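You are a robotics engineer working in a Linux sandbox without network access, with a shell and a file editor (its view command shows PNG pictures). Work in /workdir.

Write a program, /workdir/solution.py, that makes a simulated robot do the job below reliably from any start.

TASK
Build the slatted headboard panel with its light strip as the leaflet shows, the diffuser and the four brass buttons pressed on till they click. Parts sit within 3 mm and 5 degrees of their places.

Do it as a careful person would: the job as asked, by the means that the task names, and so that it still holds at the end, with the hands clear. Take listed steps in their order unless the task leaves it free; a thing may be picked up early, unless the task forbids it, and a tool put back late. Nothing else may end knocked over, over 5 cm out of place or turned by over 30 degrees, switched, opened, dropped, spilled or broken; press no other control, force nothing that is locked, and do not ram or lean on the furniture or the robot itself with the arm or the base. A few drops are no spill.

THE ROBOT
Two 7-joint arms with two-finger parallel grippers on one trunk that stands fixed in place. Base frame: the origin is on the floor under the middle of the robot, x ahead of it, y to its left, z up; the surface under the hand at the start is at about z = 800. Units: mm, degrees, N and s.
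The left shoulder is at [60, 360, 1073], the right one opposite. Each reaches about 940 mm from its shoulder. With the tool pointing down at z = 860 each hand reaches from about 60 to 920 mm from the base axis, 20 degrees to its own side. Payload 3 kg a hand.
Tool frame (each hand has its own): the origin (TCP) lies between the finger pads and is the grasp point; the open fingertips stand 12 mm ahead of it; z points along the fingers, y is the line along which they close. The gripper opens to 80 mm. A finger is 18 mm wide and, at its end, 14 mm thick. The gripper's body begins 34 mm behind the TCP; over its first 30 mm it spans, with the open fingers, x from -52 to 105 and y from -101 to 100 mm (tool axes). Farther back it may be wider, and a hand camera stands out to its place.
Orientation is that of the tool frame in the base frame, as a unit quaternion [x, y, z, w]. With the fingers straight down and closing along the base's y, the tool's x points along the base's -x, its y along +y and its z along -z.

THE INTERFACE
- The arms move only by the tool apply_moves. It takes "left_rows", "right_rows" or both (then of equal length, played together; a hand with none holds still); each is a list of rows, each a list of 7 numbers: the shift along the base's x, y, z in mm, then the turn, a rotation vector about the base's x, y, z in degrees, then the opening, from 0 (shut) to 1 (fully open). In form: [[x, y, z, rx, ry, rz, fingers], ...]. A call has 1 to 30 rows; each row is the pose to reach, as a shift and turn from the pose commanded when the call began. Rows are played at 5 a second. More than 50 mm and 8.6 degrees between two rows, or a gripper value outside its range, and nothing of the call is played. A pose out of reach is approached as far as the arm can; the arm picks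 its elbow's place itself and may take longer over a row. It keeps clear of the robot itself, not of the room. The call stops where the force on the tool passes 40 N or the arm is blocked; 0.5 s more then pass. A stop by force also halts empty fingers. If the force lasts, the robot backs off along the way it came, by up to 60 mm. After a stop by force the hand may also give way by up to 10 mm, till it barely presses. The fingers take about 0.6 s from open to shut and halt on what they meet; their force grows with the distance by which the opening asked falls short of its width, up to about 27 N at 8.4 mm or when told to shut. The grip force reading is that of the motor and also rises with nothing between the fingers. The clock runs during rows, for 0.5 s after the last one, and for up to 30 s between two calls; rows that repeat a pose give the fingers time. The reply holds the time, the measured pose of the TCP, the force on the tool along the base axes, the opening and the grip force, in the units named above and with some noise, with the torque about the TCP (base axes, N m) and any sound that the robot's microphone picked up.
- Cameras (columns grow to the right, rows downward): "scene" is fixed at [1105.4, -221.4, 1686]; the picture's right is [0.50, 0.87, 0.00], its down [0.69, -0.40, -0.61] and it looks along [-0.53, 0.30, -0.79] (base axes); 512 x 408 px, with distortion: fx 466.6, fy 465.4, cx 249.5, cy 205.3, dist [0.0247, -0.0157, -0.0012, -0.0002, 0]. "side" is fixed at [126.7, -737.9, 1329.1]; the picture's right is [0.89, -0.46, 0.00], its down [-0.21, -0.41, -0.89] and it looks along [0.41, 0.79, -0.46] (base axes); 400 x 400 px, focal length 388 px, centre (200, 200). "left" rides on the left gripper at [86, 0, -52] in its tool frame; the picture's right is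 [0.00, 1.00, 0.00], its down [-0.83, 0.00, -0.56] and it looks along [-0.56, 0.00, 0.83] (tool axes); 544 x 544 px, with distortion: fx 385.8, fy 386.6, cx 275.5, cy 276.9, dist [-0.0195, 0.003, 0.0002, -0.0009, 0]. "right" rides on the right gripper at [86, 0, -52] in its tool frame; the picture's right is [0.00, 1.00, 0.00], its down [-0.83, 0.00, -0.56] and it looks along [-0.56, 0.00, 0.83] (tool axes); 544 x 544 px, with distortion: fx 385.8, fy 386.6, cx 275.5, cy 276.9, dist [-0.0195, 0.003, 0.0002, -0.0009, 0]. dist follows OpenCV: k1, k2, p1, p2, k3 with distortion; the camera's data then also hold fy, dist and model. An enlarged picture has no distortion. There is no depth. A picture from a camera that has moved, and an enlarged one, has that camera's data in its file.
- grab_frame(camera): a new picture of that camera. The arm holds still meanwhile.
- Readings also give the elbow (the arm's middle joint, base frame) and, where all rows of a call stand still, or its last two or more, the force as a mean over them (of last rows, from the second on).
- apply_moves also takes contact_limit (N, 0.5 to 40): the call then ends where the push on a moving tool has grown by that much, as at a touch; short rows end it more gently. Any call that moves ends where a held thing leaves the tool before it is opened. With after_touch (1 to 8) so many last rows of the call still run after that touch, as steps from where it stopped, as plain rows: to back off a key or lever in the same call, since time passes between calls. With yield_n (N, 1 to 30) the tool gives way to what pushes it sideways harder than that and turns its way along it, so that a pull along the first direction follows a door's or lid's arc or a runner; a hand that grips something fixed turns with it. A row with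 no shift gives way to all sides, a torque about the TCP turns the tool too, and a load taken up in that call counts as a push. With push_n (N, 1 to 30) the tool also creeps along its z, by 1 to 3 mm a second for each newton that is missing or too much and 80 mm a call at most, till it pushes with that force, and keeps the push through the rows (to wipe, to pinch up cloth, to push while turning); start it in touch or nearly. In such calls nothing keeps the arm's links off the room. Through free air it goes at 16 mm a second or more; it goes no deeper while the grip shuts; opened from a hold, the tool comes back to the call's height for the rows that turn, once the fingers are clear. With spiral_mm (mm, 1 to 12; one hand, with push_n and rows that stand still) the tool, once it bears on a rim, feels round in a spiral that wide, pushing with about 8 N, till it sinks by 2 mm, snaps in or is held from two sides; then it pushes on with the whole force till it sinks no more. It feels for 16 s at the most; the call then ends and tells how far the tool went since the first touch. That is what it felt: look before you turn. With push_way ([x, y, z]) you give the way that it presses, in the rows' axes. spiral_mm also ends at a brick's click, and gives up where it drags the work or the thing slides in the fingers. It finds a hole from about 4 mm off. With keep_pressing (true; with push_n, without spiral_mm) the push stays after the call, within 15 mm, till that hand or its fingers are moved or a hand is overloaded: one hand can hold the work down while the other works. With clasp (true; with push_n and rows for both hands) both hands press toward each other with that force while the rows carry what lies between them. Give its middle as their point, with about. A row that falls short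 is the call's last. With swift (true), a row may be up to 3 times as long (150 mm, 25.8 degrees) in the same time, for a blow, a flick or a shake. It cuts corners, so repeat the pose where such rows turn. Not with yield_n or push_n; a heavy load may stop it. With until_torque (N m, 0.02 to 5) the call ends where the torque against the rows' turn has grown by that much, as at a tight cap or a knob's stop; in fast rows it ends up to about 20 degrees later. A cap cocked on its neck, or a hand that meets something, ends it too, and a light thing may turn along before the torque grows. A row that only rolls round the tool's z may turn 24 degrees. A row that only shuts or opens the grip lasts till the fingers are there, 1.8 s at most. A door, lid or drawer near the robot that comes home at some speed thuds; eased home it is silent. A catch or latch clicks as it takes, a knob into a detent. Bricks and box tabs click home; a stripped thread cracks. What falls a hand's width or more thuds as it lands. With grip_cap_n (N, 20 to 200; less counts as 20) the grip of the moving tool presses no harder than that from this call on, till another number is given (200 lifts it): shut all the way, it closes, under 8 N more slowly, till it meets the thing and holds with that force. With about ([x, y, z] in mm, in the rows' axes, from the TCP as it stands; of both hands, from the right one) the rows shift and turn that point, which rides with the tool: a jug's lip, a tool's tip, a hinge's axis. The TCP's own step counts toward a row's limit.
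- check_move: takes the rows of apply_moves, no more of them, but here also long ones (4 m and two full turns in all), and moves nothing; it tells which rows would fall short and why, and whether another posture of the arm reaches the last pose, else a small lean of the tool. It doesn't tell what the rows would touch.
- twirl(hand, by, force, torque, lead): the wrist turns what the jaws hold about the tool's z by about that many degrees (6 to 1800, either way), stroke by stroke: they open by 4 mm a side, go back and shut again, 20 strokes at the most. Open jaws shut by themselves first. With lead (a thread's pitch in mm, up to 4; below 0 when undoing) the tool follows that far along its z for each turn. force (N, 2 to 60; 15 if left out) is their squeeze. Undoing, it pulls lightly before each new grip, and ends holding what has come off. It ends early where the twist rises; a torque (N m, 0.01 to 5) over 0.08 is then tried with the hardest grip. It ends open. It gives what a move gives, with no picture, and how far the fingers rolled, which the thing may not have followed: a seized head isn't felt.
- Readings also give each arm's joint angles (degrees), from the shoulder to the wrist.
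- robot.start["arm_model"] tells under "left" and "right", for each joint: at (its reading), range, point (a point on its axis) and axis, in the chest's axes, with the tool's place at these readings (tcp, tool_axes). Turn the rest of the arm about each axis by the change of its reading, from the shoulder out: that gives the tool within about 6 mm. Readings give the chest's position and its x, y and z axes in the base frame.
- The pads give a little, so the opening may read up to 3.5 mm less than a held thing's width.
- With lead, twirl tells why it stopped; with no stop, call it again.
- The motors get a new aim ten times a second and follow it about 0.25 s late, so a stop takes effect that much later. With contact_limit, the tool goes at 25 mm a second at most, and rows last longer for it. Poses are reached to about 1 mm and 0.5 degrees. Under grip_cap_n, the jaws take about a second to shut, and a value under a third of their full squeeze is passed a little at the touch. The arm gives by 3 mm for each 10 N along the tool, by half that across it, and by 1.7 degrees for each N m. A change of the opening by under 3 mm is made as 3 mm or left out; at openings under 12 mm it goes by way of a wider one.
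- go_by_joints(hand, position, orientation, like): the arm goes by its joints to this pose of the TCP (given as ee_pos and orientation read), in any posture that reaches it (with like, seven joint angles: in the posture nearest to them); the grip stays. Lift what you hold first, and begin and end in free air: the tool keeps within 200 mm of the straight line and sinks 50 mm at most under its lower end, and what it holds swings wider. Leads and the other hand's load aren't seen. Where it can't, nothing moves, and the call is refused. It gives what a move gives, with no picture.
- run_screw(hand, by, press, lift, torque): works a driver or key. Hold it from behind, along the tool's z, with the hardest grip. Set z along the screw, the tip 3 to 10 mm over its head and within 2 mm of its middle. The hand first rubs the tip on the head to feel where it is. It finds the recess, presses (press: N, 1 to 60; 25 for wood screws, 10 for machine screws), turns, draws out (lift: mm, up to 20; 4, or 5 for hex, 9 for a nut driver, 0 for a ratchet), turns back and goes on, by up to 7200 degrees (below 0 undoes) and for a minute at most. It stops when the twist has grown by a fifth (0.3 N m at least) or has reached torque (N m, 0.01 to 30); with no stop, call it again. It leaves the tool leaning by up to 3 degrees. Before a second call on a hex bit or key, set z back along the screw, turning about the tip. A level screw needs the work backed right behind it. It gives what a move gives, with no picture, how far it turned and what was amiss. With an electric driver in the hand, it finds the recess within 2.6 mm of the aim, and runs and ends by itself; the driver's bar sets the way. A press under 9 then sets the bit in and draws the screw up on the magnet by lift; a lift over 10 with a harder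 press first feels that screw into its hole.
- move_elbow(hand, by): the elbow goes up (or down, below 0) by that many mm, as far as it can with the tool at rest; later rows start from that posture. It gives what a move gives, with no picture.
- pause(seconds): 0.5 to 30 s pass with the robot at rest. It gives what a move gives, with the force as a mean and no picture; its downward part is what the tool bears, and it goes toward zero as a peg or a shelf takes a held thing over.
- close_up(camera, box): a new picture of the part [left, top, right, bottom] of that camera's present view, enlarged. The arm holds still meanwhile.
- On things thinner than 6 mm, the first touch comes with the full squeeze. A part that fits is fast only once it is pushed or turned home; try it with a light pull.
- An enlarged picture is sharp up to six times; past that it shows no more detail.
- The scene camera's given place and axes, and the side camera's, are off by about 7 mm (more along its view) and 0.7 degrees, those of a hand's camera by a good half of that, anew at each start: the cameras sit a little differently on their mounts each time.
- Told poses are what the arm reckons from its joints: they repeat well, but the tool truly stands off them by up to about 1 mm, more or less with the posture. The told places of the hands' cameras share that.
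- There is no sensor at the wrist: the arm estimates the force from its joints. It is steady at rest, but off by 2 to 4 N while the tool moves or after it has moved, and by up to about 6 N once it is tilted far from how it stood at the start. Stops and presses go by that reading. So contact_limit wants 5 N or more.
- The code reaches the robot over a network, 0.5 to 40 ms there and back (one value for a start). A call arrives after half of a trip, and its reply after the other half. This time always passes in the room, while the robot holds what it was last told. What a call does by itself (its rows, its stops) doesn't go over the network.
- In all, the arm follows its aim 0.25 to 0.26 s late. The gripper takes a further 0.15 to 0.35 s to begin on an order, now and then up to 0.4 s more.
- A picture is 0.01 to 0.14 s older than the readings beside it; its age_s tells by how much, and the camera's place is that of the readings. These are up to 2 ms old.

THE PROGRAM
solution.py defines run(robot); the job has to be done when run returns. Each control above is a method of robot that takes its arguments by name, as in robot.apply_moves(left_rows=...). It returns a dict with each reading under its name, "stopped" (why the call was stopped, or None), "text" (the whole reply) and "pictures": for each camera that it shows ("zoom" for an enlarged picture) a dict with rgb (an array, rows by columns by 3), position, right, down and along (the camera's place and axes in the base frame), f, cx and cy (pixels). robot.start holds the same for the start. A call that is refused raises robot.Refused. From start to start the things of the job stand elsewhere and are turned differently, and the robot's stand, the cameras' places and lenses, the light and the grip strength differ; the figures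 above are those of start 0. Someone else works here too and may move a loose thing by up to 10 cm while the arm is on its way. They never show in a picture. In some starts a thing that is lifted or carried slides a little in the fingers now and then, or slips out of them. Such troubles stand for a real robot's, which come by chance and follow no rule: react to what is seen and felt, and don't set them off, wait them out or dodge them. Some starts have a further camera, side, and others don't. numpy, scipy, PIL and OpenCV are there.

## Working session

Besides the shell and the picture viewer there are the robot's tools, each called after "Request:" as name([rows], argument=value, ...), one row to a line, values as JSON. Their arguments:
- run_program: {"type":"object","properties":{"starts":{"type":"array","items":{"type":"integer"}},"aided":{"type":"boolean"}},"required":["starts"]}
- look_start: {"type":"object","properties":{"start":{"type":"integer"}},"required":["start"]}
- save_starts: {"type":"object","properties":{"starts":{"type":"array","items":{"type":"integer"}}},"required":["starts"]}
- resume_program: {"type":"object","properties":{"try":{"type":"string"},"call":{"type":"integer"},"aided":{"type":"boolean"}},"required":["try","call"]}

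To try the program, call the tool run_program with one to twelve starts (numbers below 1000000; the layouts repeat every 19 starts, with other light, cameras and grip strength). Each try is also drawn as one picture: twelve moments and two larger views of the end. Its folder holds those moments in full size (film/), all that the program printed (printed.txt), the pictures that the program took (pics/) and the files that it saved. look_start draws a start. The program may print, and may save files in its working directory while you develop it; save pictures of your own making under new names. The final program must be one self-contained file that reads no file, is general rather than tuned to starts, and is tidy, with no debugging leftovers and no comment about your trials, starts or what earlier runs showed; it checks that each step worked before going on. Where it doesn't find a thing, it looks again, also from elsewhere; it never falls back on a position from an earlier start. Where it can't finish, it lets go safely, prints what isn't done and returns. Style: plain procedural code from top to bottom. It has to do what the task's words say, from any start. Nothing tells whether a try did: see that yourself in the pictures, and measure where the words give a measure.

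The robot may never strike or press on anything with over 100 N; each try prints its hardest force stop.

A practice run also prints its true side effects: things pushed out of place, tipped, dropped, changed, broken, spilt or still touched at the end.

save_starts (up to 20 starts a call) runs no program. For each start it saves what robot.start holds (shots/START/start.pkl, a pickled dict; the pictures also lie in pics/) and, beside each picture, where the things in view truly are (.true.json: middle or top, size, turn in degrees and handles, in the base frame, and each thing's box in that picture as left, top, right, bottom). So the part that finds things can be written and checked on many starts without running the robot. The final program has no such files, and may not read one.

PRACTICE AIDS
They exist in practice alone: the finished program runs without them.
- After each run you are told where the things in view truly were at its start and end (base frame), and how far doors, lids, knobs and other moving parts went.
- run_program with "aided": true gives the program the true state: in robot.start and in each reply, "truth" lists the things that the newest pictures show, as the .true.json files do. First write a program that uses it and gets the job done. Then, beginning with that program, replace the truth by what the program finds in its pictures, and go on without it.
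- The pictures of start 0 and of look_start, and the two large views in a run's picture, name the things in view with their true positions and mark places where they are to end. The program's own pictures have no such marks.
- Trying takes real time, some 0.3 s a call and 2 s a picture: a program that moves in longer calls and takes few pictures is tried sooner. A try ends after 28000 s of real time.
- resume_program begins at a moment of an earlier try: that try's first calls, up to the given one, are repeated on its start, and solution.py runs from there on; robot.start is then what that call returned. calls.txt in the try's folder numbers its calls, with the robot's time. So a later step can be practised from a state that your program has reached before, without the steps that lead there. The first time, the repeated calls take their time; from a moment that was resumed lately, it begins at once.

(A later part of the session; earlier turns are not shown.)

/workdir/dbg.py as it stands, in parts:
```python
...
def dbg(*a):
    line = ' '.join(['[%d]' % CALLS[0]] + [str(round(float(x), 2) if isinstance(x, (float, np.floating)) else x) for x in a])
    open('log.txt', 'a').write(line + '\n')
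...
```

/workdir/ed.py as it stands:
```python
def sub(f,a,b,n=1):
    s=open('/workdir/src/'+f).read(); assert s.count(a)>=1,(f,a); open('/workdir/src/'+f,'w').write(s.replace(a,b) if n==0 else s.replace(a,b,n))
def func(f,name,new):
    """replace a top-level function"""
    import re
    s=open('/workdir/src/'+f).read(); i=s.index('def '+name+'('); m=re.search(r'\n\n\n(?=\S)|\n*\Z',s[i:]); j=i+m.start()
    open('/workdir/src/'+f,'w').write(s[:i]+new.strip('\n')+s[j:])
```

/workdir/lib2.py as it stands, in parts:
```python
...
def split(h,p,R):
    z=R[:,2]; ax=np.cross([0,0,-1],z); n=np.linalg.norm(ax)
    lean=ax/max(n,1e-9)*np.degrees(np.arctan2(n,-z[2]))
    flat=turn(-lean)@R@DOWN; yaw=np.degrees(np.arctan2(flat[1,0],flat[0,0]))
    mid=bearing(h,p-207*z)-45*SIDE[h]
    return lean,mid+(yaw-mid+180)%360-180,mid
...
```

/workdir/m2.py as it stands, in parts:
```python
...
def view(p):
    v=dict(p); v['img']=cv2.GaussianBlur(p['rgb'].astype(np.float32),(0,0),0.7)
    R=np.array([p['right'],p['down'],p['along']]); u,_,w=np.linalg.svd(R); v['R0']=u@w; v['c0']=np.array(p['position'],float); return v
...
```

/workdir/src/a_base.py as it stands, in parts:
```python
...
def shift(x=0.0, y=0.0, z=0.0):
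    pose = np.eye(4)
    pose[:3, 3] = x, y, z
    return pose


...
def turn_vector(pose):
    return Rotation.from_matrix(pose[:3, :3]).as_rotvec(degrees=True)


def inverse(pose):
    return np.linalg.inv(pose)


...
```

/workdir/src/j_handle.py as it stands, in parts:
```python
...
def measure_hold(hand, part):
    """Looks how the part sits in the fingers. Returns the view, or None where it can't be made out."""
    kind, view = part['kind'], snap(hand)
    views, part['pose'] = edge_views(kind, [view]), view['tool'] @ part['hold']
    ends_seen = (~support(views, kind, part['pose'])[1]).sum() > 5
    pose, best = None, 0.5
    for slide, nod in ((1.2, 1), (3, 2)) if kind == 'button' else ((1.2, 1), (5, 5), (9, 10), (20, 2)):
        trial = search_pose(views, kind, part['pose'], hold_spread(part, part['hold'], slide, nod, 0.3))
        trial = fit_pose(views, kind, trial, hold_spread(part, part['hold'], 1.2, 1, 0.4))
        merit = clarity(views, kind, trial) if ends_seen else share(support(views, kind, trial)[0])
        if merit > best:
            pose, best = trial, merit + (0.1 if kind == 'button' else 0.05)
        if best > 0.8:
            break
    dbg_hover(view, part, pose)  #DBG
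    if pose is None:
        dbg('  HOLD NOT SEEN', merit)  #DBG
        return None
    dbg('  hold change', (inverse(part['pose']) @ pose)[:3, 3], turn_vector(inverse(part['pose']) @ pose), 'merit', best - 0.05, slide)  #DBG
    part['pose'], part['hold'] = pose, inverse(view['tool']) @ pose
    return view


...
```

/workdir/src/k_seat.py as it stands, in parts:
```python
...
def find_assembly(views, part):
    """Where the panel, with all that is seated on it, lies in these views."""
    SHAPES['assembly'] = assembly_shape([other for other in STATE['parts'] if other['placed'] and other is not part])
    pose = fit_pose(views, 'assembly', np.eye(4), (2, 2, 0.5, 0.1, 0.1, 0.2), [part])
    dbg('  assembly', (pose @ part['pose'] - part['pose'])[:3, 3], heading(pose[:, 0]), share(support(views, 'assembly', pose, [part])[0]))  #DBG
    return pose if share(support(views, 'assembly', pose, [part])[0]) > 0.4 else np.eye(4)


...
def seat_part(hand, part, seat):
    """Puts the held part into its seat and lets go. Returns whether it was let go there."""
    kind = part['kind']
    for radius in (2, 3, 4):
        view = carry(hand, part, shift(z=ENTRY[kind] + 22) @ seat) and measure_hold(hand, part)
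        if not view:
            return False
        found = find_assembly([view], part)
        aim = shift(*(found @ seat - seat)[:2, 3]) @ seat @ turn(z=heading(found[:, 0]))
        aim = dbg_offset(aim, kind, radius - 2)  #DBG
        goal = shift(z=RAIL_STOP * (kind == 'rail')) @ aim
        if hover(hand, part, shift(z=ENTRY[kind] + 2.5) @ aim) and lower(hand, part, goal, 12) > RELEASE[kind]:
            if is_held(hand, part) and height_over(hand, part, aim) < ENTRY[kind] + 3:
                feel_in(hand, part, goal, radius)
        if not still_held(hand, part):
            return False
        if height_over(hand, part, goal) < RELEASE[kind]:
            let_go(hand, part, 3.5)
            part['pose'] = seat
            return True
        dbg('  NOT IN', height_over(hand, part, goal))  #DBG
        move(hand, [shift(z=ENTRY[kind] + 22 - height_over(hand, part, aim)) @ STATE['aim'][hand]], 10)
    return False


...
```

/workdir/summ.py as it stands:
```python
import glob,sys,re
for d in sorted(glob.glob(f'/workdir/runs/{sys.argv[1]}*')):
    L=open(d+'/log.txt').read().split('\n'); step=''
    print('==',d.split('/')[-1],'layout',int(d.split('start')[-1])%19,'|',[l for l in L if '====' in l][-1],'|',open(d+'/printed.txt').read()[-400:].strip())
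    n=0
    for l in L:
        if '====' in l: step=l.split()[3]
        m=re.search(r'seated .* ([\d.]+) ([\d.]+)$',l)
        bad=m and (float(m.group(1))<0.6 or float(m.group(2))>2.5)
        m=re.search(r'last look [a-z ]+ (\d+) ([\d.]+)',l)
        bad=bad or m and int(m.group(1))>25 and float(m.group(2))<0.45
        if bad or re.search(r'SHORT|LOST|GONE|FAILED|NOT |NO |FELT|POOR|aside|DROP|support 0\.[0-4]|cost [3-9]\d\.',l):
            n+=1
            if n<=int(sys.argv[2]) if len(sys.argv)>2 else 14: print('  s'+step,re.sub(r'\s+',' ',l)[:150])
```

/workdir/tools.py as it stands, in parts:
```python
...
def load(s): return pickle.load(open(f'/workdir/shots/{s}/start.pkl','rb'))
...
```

```bash
cd /workdir; export OMP_NUM_THREADS=1; cat > t22.py <<'E'
from off import *
import re,sys
for d in sorted(sum([glob.glob(f'runs/{r}*') for r in sys.argv[1:]],[])):
    run=d.split('/')[1]; L=open(d+'/log.txt').read().split('\n')
    for f in sorted(glob.glob(d+'/hover_*.pkl')):
        H=pickle.load(open(f,'rb')); p=H['part']
        if p['kind']!='button' or H['pose'] is None: continue
        c=H['views'][0]; v=pickle.load(open(d+'/view_%04d.pkl'%c,'rb')); T=v['tool']
        new=inverse(T)@H['pose']; R=(T[:3,:3]).T
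        i=[k for k,l in enumerate(L) if l.startswith('[%d]   hold change'%c)][0]
        num=lambda l: np.array(re.search(r'\[([^\]]*)\]',l[6:]).group(1).split(),float)
        pk=[l for l in L[:i] if 'pick button' in l][-1]; fix=np.array(re.search(r'fix \[([^\]]*)\]',pk).group(1).split(),float)
        seg=L[i:i+6]; low=[l for l in seg if 'lowered' in l]; felt=[l for l in seg if 'FELT' in l]; asm=[l for l in seg if 'assembly' in l]
        print(run[-2:],v['hand'][0],'hold',p['hold'][[0,2],3],'chg',(new-p['hold'])[[0,2],3],'nod %.1f'%turn_vector(new@inverse(p['hold']))[1],'asm',(R@(num(asm[0])*[1,1,0]))[:2],'low %.1f'%num(low[0])[2] if low else '', (R@(num(felt[0])*[1,1,0]))[:2] if felt else '')
E
python t22.py 016 018
```

```text
58 r hold [-1.39 10.62] chg [-3.39  2.39] nod -3.2 asm [ 0.01 -0.1 ] low -0.9 
58 r hold [-0.08  8.33] chg [-0.38 -0.16] nod -0.7 asm [ 1.26 -0.32] low 2.0 
58 r hold [-4.15 10.81] chg [-0.61  0.65] nod 0.2 asm [0.31 0.71] low 2.0 
58 r hold [0.35 8.14] chg [ 0.69 -1.13] nod -2.5 asm [1.11 0.28] low 1.6 
62 r hold [-0.11  8.31] chg [-2.45  1.45] nod -1.1 asm [-0.57 -1.07] low 7.4 [-2.12  0.63]
62 r hold [0.14 8.7 ] chg [ 0.74 -0.71] nod -0.9 asm [ 0.62 -0.45] low 3.1 
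62 r hold [0.18 8.26] chg [ 2.24 -0.78] nod -1.3 asm [-0.37 -1.25] low 8.6 [0.23 0.12]
65 r hold [-0.26  8.55] chg [-1.24  0.1 ] nod -0.9 asm [-1.07 -0.66] low 0.3 
65 r hold [-0.08  8.55] chg [ 0.09 -0.81] nod -0.2 asm [ 0.47 -0.58] low 0.7 
65 r hold [-0.16  8.44] chg [ 1.44 -2.09] nod 0.2 asm [-0.9   0.31] low 3.0 
65 r hold [-2.98 10.69] chg [0.15 1.28] nod -0.6 asm [ 0.01 -1.13] low 0.1 
66 r hold [-0.35  9.09] chg [-3.71  3.56] nod -0.6 asm [2.1  0.14] low 6.0 [ 0.13 -0.78]
66 r hold [-0.24  8.16] chg [ 1.56 -1.57] nod -0.8 asm [ 0.66 -1.13] low 2.1 
66 r hold [0.57 8.8 ] chg [-1.05  1.72] nod -0.9 asm [-0.44 -1.02] low 0.6 
68 r hold [0.16 8.1 ] chg [-2.09  1.32] nod -1.0 asm [ 0.38 -0.61] low 0.2 
68 r hold [-1.08  9.85] chg [ 1.09 -0.9 ] nod -1.8 asm [ 1.54 -0.69] low 1.7 
68 r hold [0.71 8.62] chg [-1.31  0.67] nod -0.3 asm [0.7  0.27] low 8.2 [-2.08 -0.41]
68 r hold [0.98 9.47] chg [-2.22  1.45] nod -2.3 asm [ 1.18 -1.59] low 8.4 [-4.15  0.57]
70 r hold [-0.07  8.35] chg [-0.17  2.82] nod -0.5 asm [-0.91 -1.95] low 7.8 [-2.59  0.78]
70 r hold [0.01 8.67] chg [ 0.82 -0.59] nod -0.7 asm [ 0.72 -1.2 ] low 1.5 
70 r hold [-0.07  8.71] chg [-0.52  0.47] nod -0.5 asm [ 0.13 -1.01] low -0.0 
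70 r hold [ 1.79 10.21] chg [-0.17 -1.68] nod -1.5 asm [ 0.59 -1.4 ] low 1.9 
71 r hold [-0.22  8.69] chg [-1.75  1.66] nod -0.8 asm [ 2.16 -0.17] low 8.3 [-4.86  0.46]
71 r hold [-0.02  8.63] chg [-1.77  1.93] nod -0.9 asm [1.67 0.6 ] low 7.9 [-2.94  0.22]
71 r hold [-0.    8.51] chg [ 0.35 -0.12] nod -2.1 asm [ 0.13 -0.02] low 1.9 
71 r hold [-0.15  8.4 ] chg [-2.02  0.76] nod -1.0 asm [ 0.61 -0.07] low 0.5 
75 r hold [-0.48  8.02] chg [-0.51  0.98] nod -0.9 asm [-1.14 -0.9 ] low 4.2 
75 r hold [-3.17 10.82] chg [ 2.3  -0.65] nod 0.1 asm [-0.79 -1.33] low 1.7 
75 r hold [-0.13  8.73] chg [ 0.78 -0.17] nod -1.2 asm [-0.4  -0.66] low 1.9 
78 r hold [-0.32  8.9 ] chg [ 0.32 -0.85] nod -0.3 asm [0.03 1.11] low 1.9 
78 r hold [-1.58 13.03] chg [ 0.  -0.2] nod -1.3 asm [0.18 1.03] low 1.5 
78 r hold [0.3  8.71] chg [ 0.02 -0.41] nod -1.5 asm [-0.08  0.91] low 2.3 
78 r hold [0.25 8.7 ] chg [ 0.16 -1.27] nod -0.1 asm [1.16 0.81] low 3.0 
62 r hold [1.5  9.99] chg [-0.88  1.82] nod -0.8 asm [-0.02 -0.37] low 8.3 [-2.7 -0.6]
```

```bash
cd /workdir; export OMP_NUM_THREADS=1; python - <<'E'
from ed import *
sub('j_handle.py','''    dbg('  hold change',''','''    if kind == 'button':  # one view tells little about the distance of so small a thing
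        sight = (pose - view['eye'])[:3, 3]
        pose = shift(*0.85 * sight * (sight @ (part['pose'] - pose)[:3, 3]) / (sight @ sight)) @ pose
    dbg('  hold change',''')
sub('k_seat.py',"found = find_assembly([view], part)\n","found = np.eye(4) if kind == 'button' else find_assembly([view], part)\n")
E
sed -i 's/SHORT|LOST|GONE/MAKE ROOM|SLIDE|slid|SHORT|LOST|GONE/' summ.py; python build.py
```

```text
(no output)
```

Request:
run_program(starts=[76,79,80,81,82,83,85,88,91,92,93,94])

```text
start 76: the program ran to its end; ended at 822 s after 470 calls; force stops 0; side effects: none; picture: runs/019_start76/film.png
truly, at the start (base frame, mm): notched batten middle [552.0, -70.0, 822.0], turned 0.0 degrees; oak capping rail middle [552.0, -180.0, 831.0], turned 0.0 degrees; notched batten middle [552.0, -123.0, 822.0], turned 0.0 degrees; oak capping rail middle [552.0, -242.0, 831.0], turned 0.0 degrees; walnut slat middle [422.0, 405.0, 825.0], turned 0.0 degrees; oak slat middle [473.0, 405.0, 825.0], turned 0.0 degrees; oak slat middle [524.0, 405.0, 825.0], turned 0.0 degrees; oak slat middle [575.0, 405.0, 825.0], turned 0.0 degrees; walnut slat middle [626.0, 405.0, 825.0], turned 0.0 degrees; oak slat middle [725.0, 431.0, 823.0], turned -144.0 degrees; aluminium light channel middle [598.0, 589.0, 819.0], turned 57.0 degrees; light strip middle [422.0, 218.0, 817.0], turned 0.0 degrees; opal diffuser middle [422.0, 42.0, 816.0], turned 0.0 degrees; brass cover button middle [533.0, -284.0, 819.0], turned 178.0 degrees; brass cover button middle [477.0, -341.0, 807.0], turned 106.0 degrees; brass cover button middle [746.0, -177.0, 807.0], turned 73.0 degrees
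truly, at the end (base frame, mm): notched batten middle [625.0, 130.0, 834.0], turned -90.0 degrees; oak capping rail middle [668.0, 130.0, 843.0], turned 90.0 degrees; notched batten middle [535.0, 129.0, 834.0], turned 90.0 degrees; oak capping rail middle [493.0, 130.0, 843.0], turned -90.0 degrees; walnut slat middle [581.0, 201.0, 842.0], turned 90.0 degrees; oak slat middle [580.0, 165.0, 842.0], turned 90.0 degrees; oak slat middle [580.0, 94.0, 842.0], turned -90.0 degrees; oak slat middle [580.0, 21.0, 842.0], turned -90.0 degrees; walnut slat middle [581.0, 57.0, 842.0], turned -90.0 degrees; oak slat middle [580.0, 238.0, 842.0], turned -90.0 degrees; aluminium light channel middle [580.0, 129.0, 838.0], turned 90.0 degrees; light strip middle [581.0, 129.0, 847.0], turned 90.0 degrees; opal diffuser middle [580.0, 129.0, 852.0], turned 90.0 degrees; brass cover button middle [487.0, 20.0, 870.0], turned 166.0 degrees; brass cover button middle [673.0, 240.0, 870.0], turned 136.0 degrees; brass cover button middle [487.0, 240.0, 870.0], turned 163.0 degrees

start 79: the program ran to its end; ended at 857 s after 463 calls; force stops 0; side effects: none; picture: runs/019_start79/film.png
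truly, at the start (base frame, mm): notched batten middle [452.0, -70.0, 822.0], turned 0.0 degrees; oak capping rail middle [452.0, -180.0, 831.0], turned 0.0 degrees; notched batten middle [452.0, -123.0, 822.0], turned 0.0 degrees; oak capping rail middle [452.0, -242.0, 831.0], turned 0.0 degrees; walnut slat middle [322.0, 405.0, 825.0], turned 0.0 degrees; oak slat middle [373.0, 405.0, 825.0], turned 0.0 degrees; oak slat middle [424.0, 405.0, 825.0], turned 0.0 degrees; oak slat middle [475.0, 405.0, 825.0], turned 0.0 degrees; walnut slat middle [526.0, 405.0, 825.0], turned 0.0 degrees; oak slat middle [577.0, 405.0, 825.0], turned 0.0 degrees; aluminium light channel middle [390.0, 579.0, 821.0], turned 68.0 degrees; light strip middle [322.0, 218.0, 817.0], turned 0.0 degrees; opal diffuser middle [322.0, 42.0, 816.0], turned 0.0 degrees; brass cover button middle [519.0, -295.0, 819.0], turned 117.0 degrees; brass cover button middle [556.0, -287.0, 819.0], turned 44.0 degrees; brass cover button middle [527.0, -334.0, 807.0], turned -130.0 degrees
truly, at the end (base frame, mm): notched batten middle [525.0, 129.0, 834.0], turned -90.0 degrees; oak capping rail middle [567.0, 130.0, 843.0], turned 90.0 degrees; notched batten middle [435.0, 129.0, 834.0], turned -90.0 degrees; oak capping rail middle [392.0, 129.0, 843.0], turned -90.0 degrees; walnut slat middle [481.0, 201.0, 842.0], turned 90.0 degrees; oak slat middle [480.0, 237.0, 842.0], turned 90.0 degrees; oak slat middle [481.0, 94.0, 842.0], turned 90.0 degrees; oak slat middle [480.0, 21.0, 842.0], turned 90.0 degrees; walnut slat middle [481.0, 57.0, 842.0], turned -90.0 degrees; oak slat middle [480.0, 165.0, 842.0], turned 90.0 degrees; aluminium light channel middle [481.0, 129.0, 838.0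], turned 90.0 degrees; light strip middle [480.0, 129.0, 847.0], turned 90.0 degrees; opal diffuser middle [481.0, 129.0, 852.0], turned 90.0 degrees; brass cover button middle [387.0, 20.0, 870.0], turned -99.0 degrees; brass cover button middle [573.0, 240.0, 870.0], turned -40.0 degrees; brass cover button middle [387.0, 240.0, 870.0], turned 29.0 degrees

start 80: the program ran to its end; ended at 960 s after 506 calls; force stops 0; side effects: none; picture: runs/019_start80/film.png
truly, at the start (base frame, mm): notched batten middle [602.0, -70.0, 822.0], turned 0.0 degrees; oak capping rail middle [602.0, -180.0, 831.0], turned 0.0 degrees; notched batten middle [643.0, -121.0, 822.0], turned -178.0 degrees; oak capping rail middle [602.0, -242.0, 831.0], turned 0.0 degrees; walnut slat middle [472.0, 405.0, 825.0], turned 0.0 degrees; oak slat middle [523.0, 405.0, 825.0], turned 0.0 degrees; oak slat middle [574.0, 405.0, 825.0], turned 0.0 degrees; oak slat middle [625.0, 405.0, 825.0], turned 0.0 degrees; walnut slat middle [676.0, 405.0, 825.0], turned 0.0 degrees; oak slat middle [727.0, 405.0, 825.0], turned 0.0 degrees; aluminium light channel middle [522.0, 530.0, 821.0], turned -102.0 degrees; light strip middle [472.0, 218.0, 817.0], turned 0.0 degrees; opal diffuser middle [472.0, 42.0, 816.0], turned 0.0 degrees; brass cover button middle [780.0, -202.0, 807.0], turned -162.0 degrees; brass cover button middle [694.0, -314.0, 819.0], turned 136.0 degrees; brass cover button middle [622.0, -335.0, 807.0], turned 79.0 degrees
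truly, at the end (base frame, mm): notched batten middle [675.0, 129.0, 834.0], turned 90.0 degrees; oak capping rail middle [718.0, 130.0, 843.0], turned 90.0 degrees; notched batten middle [585.0, 129.0, 834.0], turned 90.0 degrees; oak capping rail middle [542.0, 130.0, 843.0], turned -90.0 degrees; walnut slat middle [631.0, 201.0, 842.0], turned -90.0 degrees; oak slat middle [631.0, 238.0, 842.0], turned 90.0 degrees; oak slat middle [631.0, 94.0, 842.0], turned -90.0 degrees; oak slat middle [630.0, 21.0, 842.0], turned 90.0 degrees; walnut slat middle [631.0, 57.0, 842.0], turned -90.0 degrees; oak slat middle [630.0, 165.0, 842.0], turned 90.0 degrees; aluminium light channel middle [630.0, 129.0, 838.0], turned -90.0 degrees; light strip middle [631.0, 129.0, 847.0], turned 90.0 degrees; opal diffuser middle [630.0, 129.0, 852.0], turned 90.0 degrees; brass cover button middle [538.0, 240.0, 870.0], turned 105.0 degrees; brass cover button middle [724.0, 20.0, 870.0], turned 45.0 degrees; brass cover button middle [724.0, 240.0, 870.0], turned -146.0 degrees

start 81: the program ran to its end; ended at 887 s after 489 calls; force stops 0; side effects: none; picture: runs/019_start81/film.png
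truly, at the start (base frame, mm): notched batten middle [502.0, -120.0, 822.0], turned 0.0 degrees; oak capping rail middle [502.0, -230.0, 831.0], turned 0.0 degrees; notched batten middle [502.0, -173.0, 822.0], turned 0.0 degrees; oak capping rail middle [502.0, -292.0, 831.0], turned 0.0 degrees; walnut slat middle [333.0, 449.0, 825.0], turned 170.0 degrees; oak slat middle [423.0, 355.0, 825.0], turned 0.0 degrees; oak slat middle [474.0, 355.0, 825.0], turned 0.0 degrees; oak slat middle [525.0, 355.0, 825.0], turned 0.0 degrees; walnut slat middle [576.0, 355.0, 825.0], turned 0.0 degrees; oak slat middle [627.0, 355.0, 825.0], turned 0.0 degrees; aluminium light channel middle [567.0, 506.0, 821.0], turned 99.0 degrees; light strip middle [372.0, 168.0, 817.0], turned 0.0 degrees; opal diffuser middle [372.0, -8.0, 816.0], turned 0.0 degrees; brass cover button middle [607.0, -391.0, 807.0], turned -104.0 degrees; brass cover button middle [671.0, -364.0, 807.0], turned -97.0 degrees; brass cover button middle [505.0, -394.0, 807.0], turned 127.0 degrees
truly, at the end (base frame, mm): notched batten middle [576.0, 79.0, 834.0], turned 90.0 degrees; oak capping rail middle [619.0, 78.0, 843.0], turned 90.0 degrees; notched batten middle [486.0, 79.0, 834.0], turned 90.0 degrees; oak capping rail middle [443.0, 79.0, 843.0], turned -90.0 degrees; walnut slat middle [531.0, 150.0, 842.0], turned 90.0 degrees; oak slat middle [531.0, 187.0, 842.0], turned -90.0 degrees; oak slat middle [531.0, 43.0, 842.0], turned -90.0 degrees; oak slat middle [531.0, -30.0, 842.0], turned -90.0 degrees; walnut slat middle [531.0, 7.0, 842.0], turned -90.0 degrees; oak slat middle [531.0, 114.0, 842.0], turned 90.0 degrees; aluminium light channel middle [531.0, 78.0, 838.0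], turned 90.0 degrees; light strip middle [531.0, 78.0, 847.0], turned 90.0 degrees; opal diffuser middle [531.0, 78.0, 852.0], turned 90.0 degrees; brass cover button middle [624.0, 189.0, 870.0], turned 52.0 degrees; brass cover button middle [623.0, -31.0, 870.0], turned -158.0 degrees; brass cover button middle [438.0, 189.0, 870.0], turned 138.0 degrees

start 82: the program ran to its end; ended at 855 s after 482 calls; force stops 0; side effects: none; picture: runs/019_start82/film.png
truly, at the start (base frame, mm): notched batten middle [527.0, -18.0, 822.0], turned 178.0 degrees; oak capping rail middle [552.0, -130.0, 831.0], turned 0.0 degrees; notched batten middle [552.0, -73.0, 822.0], turned 0.0 degrees; oak capping rail middle [552.0, -192.0, 831.0], turned 0.0 degrees; walnut slat middle [422.0, 455.0, 825.0], turned 0.0 degrees; oak slat middle [473.0, 455.0, 825.0], turned 0.0 degrees; oak slat middle [524.0, 455.0, 825.0], turned 0.0 degrees; oak slat middle [575.0, 455.0, 825.0], turned 0.0 degrees; walnut slat middle [765.0, 485.0, 820.0], turned 46.0 degrees; oak slat middle [677.0, 455.0, 825.0], turned 0.0 degrees; aluminium light channel middle [520.0, 639.0, 819.0], turned -68.0 degrees; light strip middle [422.0, 268.0, 817.0], turned 0.0 degrees; opal diffuser middle [422.0, 92.0, 816.0], turned 0.0 degrees; brass cover button middle [502.0, -245.0, 819.0], turned -13.0 degrees; brass cover button middle [602.0, -286.0, 807.0], turned 149.0 degrees; brass cover button middle [616.0, -249.0, 819.0], turned -17.0 degrees
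truly, at the end (base frame, mm): notched batten middle [625.0, 179.0, 834.0], turned -90.0 degrees; oak capping rail middle [667.0, 179.0, 843.0], turned 90.0 degrees; notched batten middle [535.0, 179.0, 834.0], turned -90.0 degrees; oak capping rail middle [492.0, 180.0, 843.0], turned -90.0 degrees; walnut slat middle [580.0, 107.0, 842.0], turned 90.0 degrees; oak slat middle [581.0, 288.0, 842.0], turned -90.0 degrees; oak slat middle [580.0, 144.0, 842.0], turned -90.0 degrees; oak slat middle [580.0, 71.0, 842.0], turned 90.0 degrees; walnut slat middle [580.0, 251.0, 842.0], turned 90.0 degrees; oak slat middle [580.0, 215.0, 842.0], turned -90.0 degrees; aluminium light channel middle [580.0, 179.0, 838.0], turned -90.0 degrees; light strip middle [581.0, 179.0, 847.0], turned 90.0 degrees; opal diffuser middle [580.0, 179.0, 852.0], turned 90.0 degrees; brass cover button middle [487.0, 70.0, 870.0], turned -103.0 degrees; brass cover button middle [673.0, 70.0, 870.0], turned 149.0 degrees; brass cover button middle [487.0, 290.0, 870.0], turned 139.0 degrees

start 83: the program ran to its end; ended at 871 s after 473 calls; force stops 0; side effects: none; picture: runs/019_start83/film.png
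truly, at the start (base frame, mm): notched batten middle [552.0, -220.0, 822.0], turned 0.0 degrees; oak capping rail middle [552.0, -330.0, 831.0], turned 0.0 degrees; notched batten middle [513.0, -262.0, 822.0], turned -2.0 degrees; oak capping rail middle [552.0, -392.0, 831.0], turned 0.0 degrees; walnut slat middle [422.0, 255.0, 825.0], turned 0.0 degrees; oak slat middle [473.0, 255.0, 825.0], turned 0.0 degrees; oak slat middle [524.0, 255.0, 825.0], turned 0.0 degrees; oak slat middle [575.0, 255.0, 825.0], turned 0.0 degrees; walnut slat middle [626.0, 255.0, 825.0], turned 0.0 degrees; oak slat middle [737.0, 305.0, 810.0], turned -177.0 degrees; aluminium light channel middle [450.0, 402.0, 821.0], turned -120.0 degrees; light strip middle [422.0, 68.0, 817.0], turned 0.0 degrees; opal diffuser middle [422.0, -108.0, 816.0], turned 0.0 degrees; brass cover button middle [475.0, -465.0, 819.0], turned -71.0 degrees; brass cover button middle [738.0, -302.0, 807.0], turned -126.0 degrees; brass cover button middle [466.0, -505.0, 807.0], turned 135.0 degrees
truly, at the end (base frame, mm): notched batten middle [625.0, -20.0, 834.0], turned 90.0 degrees; oak capping rail middle [668.0, -21.0, 843.0], turned 90.0 degrees; notched batten middle [535.0, -21.0, 834.0], turned -90.0 degrees; oak capping rail middle [491.0, -21.0, 843.0], turned -90.0 degrees; walnut slat middle [580.0, 51.0, 842.0], turned 90.0 degrees; oak slat middle [580.0, 15.0, 842.0], turned 90.0 degrees; oak slat middle [580.0, -56.0, 842.0], turned 90.0 degrees; oak slat middle [580.0, -129.0, 842.0], turned 90.0 degrees; walnut slat middle [580.0, -93.0, 842.0], turned 90.0 degrees; oak slat middle [581.0, 88.0, 842.0], turned -90.0 degrees; aluminium light channel middle [580.0, -21.0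, 838.0], turned -90.0 degrees; light strip middle [581.0, -21.0, 847.0], turned 90.0 degrees; opal diffuser middle [580.0, -21.0, 852.0], turned 90.0 degrees; brass cover button middle [487.0, 90.0, 870.0], turned -102.0 degrees; brass cover button middle [487.0, -130.0, 870.0], turned -66.0 degrees; brass cover button middle [673.0, 90.0, 870.0], turned 60.0 degrees

start 85: the program ran to its end; ended at 868 s after 473 calls; force stops 0; side effects: none; picture: runs/019_start85/film.png
truly, at the start (base frame, mm): notched batten middle [602.0, -120.0, 822.0], turned 0.0 degrees; oak capping rail middle [602.0, -230.0, 831.0], turned 0.0 degrees; notched batten middle [602.0, -173.0, 822.0], turned 0.0 degrees; oak capping rail middle [602.0, -292.0, 831.0], turned 0.0 degrees; walnut slat middle [513.0, 541.0, 824.0], turned 170.0 degrees; oak slat middle [523.0, 355.0, 825.0], turned 0.0 degrees; oak slat middle [574.0, 355.0, 825.0], turned 0.0 degrees; oak slat middle [625.0, 355.0, 825.0], turned 0.0 degrees; walnut slat middle [676.0, 355.0, 825.0], turned 0.0 degrees; oak slat middle [727.0, 355.0, 825.0], turned 0.0 degrees; aluminium light channel middle [715.0, 500.0, 821.0], turned 79.0 degrees; light strip middle [472.0, 168.0, 817.0], turned 0.0 degrees; opal diffuser middle [472.0, -8.0, 816.0], turned 0.0 degrees; brass cover button middle [765.0, -382.0, 807.0], turned 19.0 degrees; brass cover button middle [598.0, -367.0, 819.0], turned -4.0 degrees; brass cover button middle [536.0, -397.0, 807.0], turned 156.0 degrees
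truly, at the end (base frame, mm): notched batten middle [676.0, 80.0, 834.0], turned -90.0 degrees; oak capping rail middle [718.0, 80.0, 843.0], turned 90.0 degrees; notched batten middle [586.0, 80.0, 834.0], turned 90.0 degrees; oak capping rail middle [542.0, 80.0, 843.0], turned -90.0 degrees; walnut slat middle [631.0, 152.0, 842.0], turned 90.0 degrees; oak slat middle [631.0, 116.0, 842.0], turned 90.0 degrees; oak slat middle [631.0, 189.0, 842.0], turned -90.0 degrees; oak slat middle [631.0, -28.0, 842.0], turned -90.0 degrees; walnut slat middle [631.0, 8.0, 842.0], turned -90.0 degrees; oak slat middle [630.0, 45.0, 842.0], turned 90.0 degrees; aluminium light channel middle [631.0, 80.0, 838.0], turned 90.0 degrees; light strip middle [631.0, 80.0, 847.0], turned 90.0 degrees; opal diffuser middle [631.0, 80.0, 852.0], turned 90.0 degrees; brass cover button middle [723.0, -30.0, 870.0], turned 169.0 degrees; brass cover button middle [537.0, -30.0, 870.0], turned 117.0 degrees; brass cover button middle [537.0, 190.0, 870.0], turned -39.0 degrees

start 88: the program ran to its end; ended at 1073 s after 559 calls; force stops 0; side effects: none; picture: runs/019_start88/film.png
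truly, at the start (base frame, mm): notched batten middle [452.0, -120.0, 822.0], turned 0.0 degrees; oak capping rail middle [452.0, -230.0, 831.0], turned 0.0 degrees; notched batten middle [452.0, -173.0, 822.0], turned 0.0 degrees; oak capping rail middle [452.0, -292.0, 831.0], turned 0.0 degrees; walnut slat middle [322.0, 355.0, 825.0], turned 0.0 degrees; oak slat middle [344.0, 487.0, 825.0], turned 85.0 degrees; oak slat middle [424.0, 355.0, 825.0], turned 0.0 degrees; oak slat middle [475.0, 355.0, 825.0], turned 0.0 degrees; walnut slat middle [526.0, 355.0, 825.0], turned 0.0 degrees; oak slat middle [577.0, 355.0, 825.0], turned 0.0 degrees; aluminium light channel middle [523.0, 533.0, 820.0], turned 127.0 degrees; light strip middle [322.0, 168.0, 817.0], turned 0.0 degrees; opal diffuser middle [322.0, -8.0, 816.0], turned 0.0 degrees; brass cover button middle [537.0, -382.0, 807.0], turned -42.0 degrees; brass cover button middle [388.0, -394.0, 807.0], turned 67.0 degrees; brass cover button middle [600.0, -350.0, 819.0], turned 46.0 degrees
truly, at the end (base frame, mm): notched batten middle [526.0, 79.0, 834.0], turned 90.0 degrees; oak capping rail middle [568.0, 79.0, 843.0], turned 90.0 degrees; notched batten middle [436.0, 79.0, 834.0], turned 90.0 degrees; oak capping rail middle [393.0, 79.0, 843.0], turned -90.0 degrees; walnut slat middle [481.0, 152.0, 842.0], turned 90.0 degrees; oak slat middle [481.0, 188.0, 842.0], turned 90.0 degrees; oak slat middle [481.0, 44.0, 842.0], turned -90.0 degrees; oak slat middle [480.0, -29.0, 842.0], turned -90.0 degrees; walnut slat middle [480.0, 7.0, 842.0], turned 90.0 degrees; oak slat middle [481.0, 115.0, 842.0], turned -90.0 degrees; aluminium light channel middle [481.0, 79.0, 838.0],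 turned 90.0 degrees; light strip middle [481.0, 79.0, 847.0], turned 90.0 degrees; opal diffuser middle [481.0, 79.0, 852.0], turned 90.0 degrees; brass cover button middle [573.0, 190.0, 870.0], turned 19.0 degrees; brass cover button middle [573.0, -30.0, 870.0], turned 53.0 degrees; brass cover button middle [387.0, 190.0, 870.0], turned -115.0 degrees

start 91: the program ran to its end; ended at 917 s after 491 calls; force stops 0; side effects: none; picture: runs/019_start91/film.png
truly, at the start (base frame, mm): notched batten middle [552.0, -170.0, 822.0], turned 0.0 degrees; oak capping rail middle [552.0, -280.0, 831.0], turned 0.0 degrees; notched batten middle [552.0, -223.0, 822.0], turned 0.0 degrees; oak capping rail middle [552.0, -342.0, 831.0], turned 0.0 degrees; walnut slat middle [444.0, 467.0, 825.0], turned -41.0 degrees; oak slat middle [473.0, 305.0, 825.0], turned 0.0 degrees; oak slat middle [524.0, 305.0, 825.0], turned 0.0 degrees; oak slat middle [575.0, 305.0, 825.0], turned 0.0 degrees; walnut slat middle [626.0, 305.0, 825.0], turned 0.0 degrees; oak slat middle [678.0, 351.0, 825.0], turned 1.0 degrees; aluminium light channel middle [602.0, 478.0, 821.0], turned 95.0 degrees; light strip middle [422.0, 118.0, 817.0], turned 0.0 degrees; opal diffuser middle [422.0, -58.0, 816.0], turned 0.0 degrees; brass cover button middle [445.0, -458.0, 807.0], turned -126.0 degrees; brass cover button middle [702.0, -385.0, 819.0], turned -125.0 degrees; brass cover button middle [615.0, -441.0, 807.0], turned -128.0 degrees
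truly, at the end (base frame, mm): notched batten middle [625.0, 29.0, 834.0], turned -90.0 degrees; oak capping rail middle [668.0, 29.0, 843.0], turned 90.0 degrees; notched batten middle [535.0, 29.0, 834.0], turned 90.0 degrees; oak capping rail middle [492.0, 29.0, 843.0], turned -90.0 degrees; walnut slat middle [580.0, 101.0, 842.0], turned 90.0 degrees; oak slat middle [580.0, 65.0, 842.0], turned 90.0 degrees; oak slat middle [580.0, -7.0, 842.0], turned -90.0 degrees; oak slat middle [580.0, -79.0, 842.0], turned 90.0 degrees; walnut slat middle [580.0, -43.0, 842.0], turned -90.0 degrees; oak slat middle [580.0, 137.0, 842.0], turned 90.0 degrees; aluminium light channel middle [580.0, 29.0, 838.0], turned 90.0 degrees; light strip middle [580.0, 29.0, 847.0], turned 90.0 degrees; opal diffuser middle [580.0, 29.0, 852.0], turned 91.0 degrees; brass cover button middle [673.0, 139.0, 870.0], turned 40.0 degrees; brass cover button middle [487.0, 139.0, 870.0], turned 160.0 degrees; brass cover button middle [673.0, -81.0, 870.0], turned 23.0 degrees

start 92: the program ran to its end; ended at 889 s after 494 calls; force stops 0; side effects: none; picture: runs/019_start92/film.png
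truly, at the start (base frame, mm): notched batten middle [402.0, -120.0, 822.0], turned 0.0 degrees; oak capping rail middle [402.0, -230.0, 831.0], turned 0.0 degrees; notched batten middle [402.0, -173.0, 822.0], turned 0.0 degrees; oak capping rail middle [374.0, -297.0, 831.0], turned -8.0 degrees; walnut slat middle [272.0, 355.0, 825.0], turned 0.0 degrees; oak slat middle [323.0, 355.0, 825.0], turned 0.0 degrees; oak slat middle [374.0, 355.0, 825.0], turned 0.0 degrees; oak slat middle [425.0, 355.0, 825.0], turned 0.0 degrees; walnut slat middle [476.0, 355.0, 825.0], turned 0.0 degrees; oak slat middle [604.0, 388.0, 820.0], turned -101.0 degrees; aluminium light channel middle [492.0, 504.0, 821.0], turned -117.0 degrees; light strip middle [272.0, 168.0, 817.0], turned 0.0 degrees; opal diffuser middle [272.0, -8.0, 816.0], turned 0.0 degrees; brass cover button middle [560.0, -398.0, 807.0], turned -164.0 degrees; brass cover button middle [338.0, -382.0, 807.0], turned 41.0 degrees; brass cover button middle [590.0, -172.0, 807.0], turned 124.0 degrees
truly, at the end (base frame, mm): notched batten middle [475.0, 79.0, 834.0], turned 90.0 degrees; oak capping rail middle [517.0, 80.0, 843.0], turned 90.0 degrees; notched batten middle [385.0, 79.0, 834.0], turned -90.0 degrees; oak capping rail middle [342.0, 79.0, 843.0], turned -90.0 degrees; walnut slat middle [430.0, 151.0, 842.0], turned 90.0 degrees; oak slat middle [430.0, 115.0, 842.0], turned 90.0 degrees; oak slat middle [431.0, 44.0, 842.0], turned 90.0 degrees; oak slat middle [430.0, -29.0, 842.0], turned -90.0 degrees; walnut slat middle [431.0, 7.0, 842.0], turned -90.0 degrees; oak slat middle [430.0, 188.0, 842.0], turned 90.0 degrees; aluminium light channel middle [431.0, 79.0, 838.0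], turned -90.0 degrees; light strip middle [430.0, 79.0, 847.0], turned 90.0 degrees; opal diffuser middle [431.0, 79.0, 852.0], turned 90.0 degrees; brass cover button middle [523.0, 190.0, 870.0], turned -14.0 degrees; brass cover button middle [337.0, 189.0, 870.0], turned 3.0 degrees; socket tester middle [550.0, -743.0, 940.0], turned -180.0 degrees

start 93: the program ran to its end; ended at 1011 s after 536 calls; force stops 0; side effects: none; picture: runs/019_start93/film.png
truly, at the start (base frame, mm): notched batten middle [502.0, -220.0, 822.0], turned 0.0 degrees; oak capping rail middle [502.0, -330.0, 831.0], turned 0.0 degrees; notched batten middle [502.0, -273.0, 822.0], turned 0.0 degrees; oak capping rail middle [502.0, -392.0, 831.0], turned 0.0 degrees; walnut slat middle [372.0, 255.0, 825.0], turned 0.0 degrees; oak slat middle [423.0, 255.0, 825.0], turned 0.0 degrees; oak slat middle [474.0, 255.0, 825.0], turned 0.0 degrees; oak slat middle [525.0, 255.0, 825.0], turned 0.0 degrees; walnut slat middle [726.0, 259.0, 814.0], turned 45.0 degrees; oak slat middle [615.0, 275.0, 825.0], turned -7.0 degrees; aluminium light channel middle [474.0, 408.0, 821.0], turned -104.0 degrees; light strip middle [372.0, 68.0, 817.0], turned 0.0 degrees; opal diffuser middle [372.0, -108.0, 816.0], turned 0.0 degrees; brass cover button middle [601.0, -497.0, 807.0], turned 49.0 degrees; brass cover button middle [548.0, -493.0, 807.0], turned -114.0 degrees; brass cover button middle [389.0, -489.0, 807.0], turned 143.0 degrees
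truly, at the end (base frame, mm): notched batten middle [574.0, -20.0, 834.0], turned -90.0 degrees; oak capping rail middle [617.0, -20.0, 843.0], turned 90.0 degrees; notched batten middle [484.0, -20.0, 834.0], turned 90.0 degrees; oak capping rail middle [442.0, -20.0, 843.0], turned -90.0 degrees; walnut slat middle [530.0, -92.0, 842.0], turned -90.0 degrees; oak slat middle [530.0, 16.0, 842.0], turned 90.0 degrees; oak slat middle [530.0, -55.0, 842.0], turned 90.0 degrees; oak slat middle [530.0, -128.0, 842.0], turned -90.0 degrees; walnut slat middle [530.0, 52.0, 842.0], turned -90.0 degrees; oak slat middle [530.0, 89.0, 842.0], turned -90.0 degrees; aluminium light channel middle [530.0, -19.0, 838.0], turned -90.0 degrees; light strip middle [529.0, -20.0, 847.0], turned 90.0 degrees; opal diffuser middle [530.0, -19.0, 852.0], turned 90.0 degrees; brass cover button middle [622.0, 90.0, 870.0], turned -144.0 degrees; brass cover button middle [436.0, 90.0, 870.0], turned 81.0 degrees; brass cover button middle [436.0, -130.0, 870.0], turned 128.0 degrees

start 94: the program ran to its end; ended at 1166 s after 619 calls; force stops 1, the hardest at 40 N; side effects: none; picture: runs/019_start94/film.png
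truly, at the start (base frame, mm): notched batten middle [452.0, -170.0, 822.0], turned 0.0 degrees; oak capping rail middle [444.0, -269.0, 831.0], turned 179.0 degrees; notched batten middle [424.0, -213.0, 822.0], turned -3.0 degrees; oak capping rail middle [452.0, -342.0, 831.0], turned 0.0 degrees; walnut slat middle [322.0, 305.0, 825.0], turned 0.0 degrees; oak slat middle [373.0, 305.0, 825.0], turned 0.0 degrees; oak slat middle [424.0, 305.0, 825.0], turned 0.0 degrees; oak slat middle [475.0, 305.0, 825.0], turned 0.0 degrees; walnut slat middle [526.0, 305.0, 825.0], turned 0.0 degrees; oak slat middle [671.0, 323.0, 820.0], turned -101.0 degrees; aluminium light channel middle [402.0, 508.0, 810.0], turned 91.0 degrees; light strip middle [322.0, 118.0, 817.0], turned 0.0 degrees; opal diffuser middle [322.0, -58.0, 816.0], turned 0.0 degrees; brass cover button middle [380.0, -460.0, 807.0], turned -30.0 degrees; brass cover button middle [399.0, -414.0, 819.0], turned -116.0 degrees; brass cover button middle [339.0, -437.0, 807.0], turned -137.0 degrees
truly, at the end (base frame, mm): notched batten middle [526.0, 30.0, 834.0], turned -90.0 degrees; oak capping rail middle [569.0, 30.0, 843.0], turned 90.0 degrees; notched batten middle [436.0, 30.0, 834.0], turned 90.0 degrees; oak capping rail middle [393.0, 30.0, 843.0], turned -90.0 degrees; walnut slat middle [481.0, 102.0, 842.0], turned 90.0 degrees; oak slat middle [481.0, 66.0, 842.0], turned 90.0 degrees; oak slat middle [481.0, -5.0, 842.0], turned 90.0 degrees; oak slat middle [481.0, -78.0, 842.0], turned -90.0 degrees; walnut slat middle [480.0, -41.0, 842.0], turned -90.0 degrees; oak slat middle [481.0, 139.0, 842.0], turned 90.0 degrees; aluminium light channel middle [481.0, 30.0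, 838.0], turned 90.0 degrees; light strip middle [481.0, 30.0, 847.0], turned -90.0 degrees; opal diffuser middle [481.0, 30.0, 852.0], turned 90.0 degrees; brass cover button middle [573.0, -79.0, 870.0], turned 74.0 degrees; brass cover button middle [387.0, -79.0, 870.0], turned -135.0 degrees; brass cover button middle [573.0, 141.0, 870.0], turned 74.0 degrees
```

```bash
cd /workdir; cp -r src v/src_019; python summ.py 019 16; for d in runs/019*; do echo -n "$(grep -c 'SOUND.*snap' $d/log.txt) "; done
```

```text
== 019_start76 layout 0 | [470] ==== step 17 end cpu 150 | 
== 019_start79 layout 3 | [463] ==== step 17 end cpu 172 | 
  s5 [188] FELT [ 1.27 0.86 -0.99] [-1.3, -2.2, -1.0] [' first touch: [1.7, 1.3, -7.0]']
  s5 [195] seated oak slat [-0.25 -0.83 -1.58] [-1.85 -0.36 0.07] 0.93 2.77
== 019_start80 layout 4 | [506] ==== step 17 end cpu 208 | 
  s5 [175] SHORT left [ -6. 267. 61.] 0.6 0.3 ['stopped in row 5 (left hand): the held thing left the tool; the commanded pose is now the measured one'] [-
  s5 [175] LOST oak slat [ -5.71 274.41 47.67] 0.0
  s5 [199] FELT [-0.05 -0.05 -1.3 ] [-0.6, -0.2, 2.2] [' first touch: [0.3, 0.7, -7.4]']
  s9 [288] SHORT left [ 45. 267. 60.] 0.72 0.35 ['stopped in row 5 (left hand): the held thing left the tool; the commanded pose is now the measured one'] 
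  s9 [288] LOST walnut slat [ 44.93 275.38 47.77] 0.0
  s12 [378] SHORT right [ 12. -372. 71.] 0.43 0.27 ['stopped in row 5 (right hand): the held thing left the tool; the commanded pose is now the measured one
  s12 [378] LOST rail [ -28.4 -371.28 52.45] 0.0
  s16 [480] pick button right cost 30.75 play 16 hold [-4.35 0. 11.09] pitch 36.44 fix [0.09 0.66 0.09] 0.0 support 0.78 40
== 019_start81 layout 5 | [489] ==== step 17 end cpu 172 | 
  s1 [92] FELT [ 0.76 -0.74 -0.37] [3.5, 0.9, 5.6] ['first touch: [0.2, -0.5, -0.9]']
  s1 [96] SHORT right [-46. -16. 61.] 4.96 0.44 [] [45.3, 23.1, -0.4, 117.4, 2.0, 38.8, -46.4] 117.39
  s15 [427] MAKE ROOM button None [ -4.34 -24.62 0. ]
  s15 [431] SLIDE button [ -4.34 -24.62 0. ] touch -1.21 [0.5, 0.2, -2.2]
  s15 [432] slid [ -3.59 -24. -1.2 ] [1.5, 5.9, 0.0]
== 019_start82 layout 6 | [482] ==== step 17 end cpu 162 | 
  s6 [213] seated oak slat [ 0.06 -0.55 -1.6 ] [-1.13 -0.56 0.36] 0.89 2.89
  s10 [298] aside walnut slat [ 40. 230. 1.5] 0.0
  s10 [300] HOLD NOT SEEN 0.0
  s10 [307] GONE walnut slat [ 40.35 229.76 2.28]
== 019_start83 layout 7 | [473] ==== step 17 end cpu 171 | 
  s8 [277] seated oak slat [ 0.44 0.41 -1.45] [ 1.75 -0.43 -0.03] 0.96 2.57
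== 019_start85 layout 9 | [473] ==== step 17 end cpu 184 | 
  s6 [197] pick oak slat left cost 1.41 play 16 hold [-8. 0. 13.5] pitch 0.0 fix [ 0.3 -1.85 -0. ] 1.57 support 0.16 76
  s9 [297] seated walnut slat [ 0.31 0.83 -0.56] [ 2.96 0.06 -0.6 ] 0.79 2.57
  s16 [457] SHORT right [ 91. 109. 56.] 4.11 0.46 [] [20.2, 62.9, 27.6, 67.0, -41.5, 21.4, -165.0] 44.03
== 019_start88 layout 12 | [559] ==== step 17 end cpu 282 | 
  s0 [58] SHORT right [ 45. -19. 51.] 176.09 75.09 ['stopped in row 5 (right hand): the held thing left the tool; the commanded pose is now the measured on
  s0 [58] LOST batten [ -13.27 -164.94 94.66] 0.0
  s4 [179] SHORT left [-18. -0. 66.] 140.46 77.84 ['stopped in row 4 (left hand): the held thing left the tool; the commanded pose is now the measured one'
  s4 [179] LOST diffuser [-135.83 -78.98 90.86] 0.0
  s12 [397] SHORT right [ 11. -372. 71.] 0.3 0.18 ['stopped in row 5 (right hand): the held thing left the tool; the commanded pose is now the measured one'
  s12 [397] LOST rail [ -29.15 -371.73 51.37] 0.0
  s13 [441] aside button [-100. -230. 0.] 9.76
  s13 [441] POOR ROUTE right 12.71 [-152. -472. 38.] [-152. -472. 130.]
  s13 [443] POOR ROUTE right 3.96 [-151. -472. 130.] [-100. -236. 40.]
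  s16 [546] SHORT right [ 91. 110. 55.] 4.45 0.14 [] [35.2, 49.9, 20.4, 74.2, -32.4, 59.6, -84.5] 58.57
== 019_start91 layout 15 | [491] ==== step 17 end cpu 208 | 
  s6 [215] seated oak slat [ 0.26 -0.77 -1.66] [-1.34 -0.37 0.15] 0.89 2.76
  s8 [244] pick oak slat left cost 1.31 play 16 hold [-8. 0. 13.5] pitch 0.0 fix [-0.24 -0.98 0.17] 0.3 support 0.2 75
  s10 [320] seated walnut slat [ 0.15 0.08 -0.48] [-0.48 0.04 0.12] 0.58 0.73
  s16 [455] MAKE ROOM button None [25. 0. 0.]
  s16 [459] SLIDE button [25. 0. 0.] touch -1.35 [1.3, -1.4, 3.3]
  s16 [460] slid [25.13 0.29 -1.55] [-1.2, -0.8, 3.7]
== 019_start92 layout 16 | [494] ==== step 17 end cpu 158 | 
  s3 [147] SHORT right [13. -0. 76.] 0.72 0.44 ['stopped in row 2 (right hand): the held thing left the tool; the commanded pose is now the measured one'] 
  s7 [251] seated oak slat [ 0.21 1.16 -1.05] [ 3.17 -0.17 -0. ] 0.9 2.66
  s8 [270] FELT [ 0.45 -0.89 -1.06] [-1.8, -0.7, 0.2] ['first touch: [0.2, -0.9, -9.9]']
  s10 [309] SHORT right [-160. 266. 61.] 11.41 1.52 [] [39.9, 54.7, 47.6, 80.1, -44.6, 63.6, 6.6] 67.93
  s14 [407] pick button left cost 14.53 play 16 hold [ 1.13 0. 10.11] pitch 12.18 fix [ 3.33 0.32 -0.09] 0.0 support 0.38 42
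  s16 [458] aside button [ 40. -230. 0.] 17.81
  s16 [479] SHORT right [ 92. 109. 51.] 4.24 0.42 [] [14.1, 56.1, 50.2, 81.9, -45.8, 63.3, -22.5] 85.81
== 019_start93 layout 17 | [536] ==== step 17 end cpu 203 | 
  s4 [159] FELT [ 0.05 -0.05 0.4 ] [-3.9, 1.7, 10.5] ['first touch: [-0.5, 0.2, -4.7]']
  s10 [292] MAKE ROOM walnut slat None [ 12.5 -21.65 0. ]
  s10 [296] SLIDE walnut slat [ 12.5 -21.65 0. ] touch 0.63 [-0.6, 0.4, 0.8]
  s10 [297] slid [ 12.31 -21.35 0.53] [-0.4, 2.6, 5.6]
  s10 [298] POOR ROUTE left 84.47 [208. 257. 44.] [206. 262. 194.]
  s10 [302] MAKE ROOM walnut slat None [ 12.5 -21.65 0. ]
  s10 [306] SLIDE walnut slat [ 12.5 -21.65 0. ] touch 0.7 [-0.5, 1.5, 1.7]
  s10 [307] slid [ 12.15 -21.34 0.6 ] [1.0, 3.2, 5.3]
  s10 [312] MAKE ROOM walnut slat None [ 4.34 24.62 0. ]
  s10 [316] SLIDE walnut slat [ 4.34 24.62 0. ] touch 0.54 [-1.4, 0.7, 2.3]
  s10 [317] slid [ 4.39 23.78 0.64] [-0.7, -0.8, 4.3]
  s10 [322] MAKE ROOM walnut slat None [-12.5 21.65 0. ]
  s10 [326] SLIDE walnut slat [-12.5 21.65 0. ] touch 0.52 [-0.1, -0.4, 2.1]
  s10 [327] slid [-12.12 21.95 0.62] [-0.2, -1.0, 4.8]
  s10 [340] aside walnut slat [ 40. 230. 1.5] 0.0
  s10 [343] HOLD NOT SEEN 0.37
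== 019_start94 layout 18 | [619] ==== step 17 end cpu 246 | 
  s2 [109] HOLD NOT SEEN 0.45
  s2 [109] aside channel [ -30. -230. -2.] 90.0
  s2 [140] aside channel [ -30. -230. -3.] 0.0
  s6 [269] seated oak slat [ 0.38 -0.58 -1.5 ] [-1.67 -0.49 0.22] 0.91 2.82
  s7 [294] seated oak slat [ 0.16 0.64 -1.74] [ 1.35 -0.48 -0.26] 0.92 2.96
  s8 [310] pick oak slat left cost 42.97 play 16 hold [ 5.97 0. 30.91] pitch 36.0 fix [ 0.17 -0.31 0.3 ] 0.11 support 0.77 72
  s14 [457] MAKE ROOM button None [25. 0. 0.]
  s14 [461] SLIDE button [25. 0. 0.] touch -1.29 [1.8, 1.5, 1.5]
  s14 [462] slid [ 3.38 0.44 -1.19] [1.2, 0.8, 0.9]
  s14 [467] MAKE ROOM button None [25. 0. 0.]
  s14 [471] SLIDE button [25. 0. 0.] touch -0.75 [-1.1, -1.7, 3.3]
  s14 [472] slid [26.14 0.38 -1.95] [-1.2, -0.2, 2.6]
  s14 [477] MAKE ROOM button None [25. 0. 0.]
  s14 [481] SLIDE button [25. 0. 0.] touch -1.02 [0.4, -2.7, 2.0]
  s14 [482] slid [24.62 -0.05 -2.42] [0.6, -2.1, 1.9]
  s14 [487] MAKE ROOM button None [25. 0. 0.]
5 5 5 5 5 5 5 5 5 5 5 5 
```

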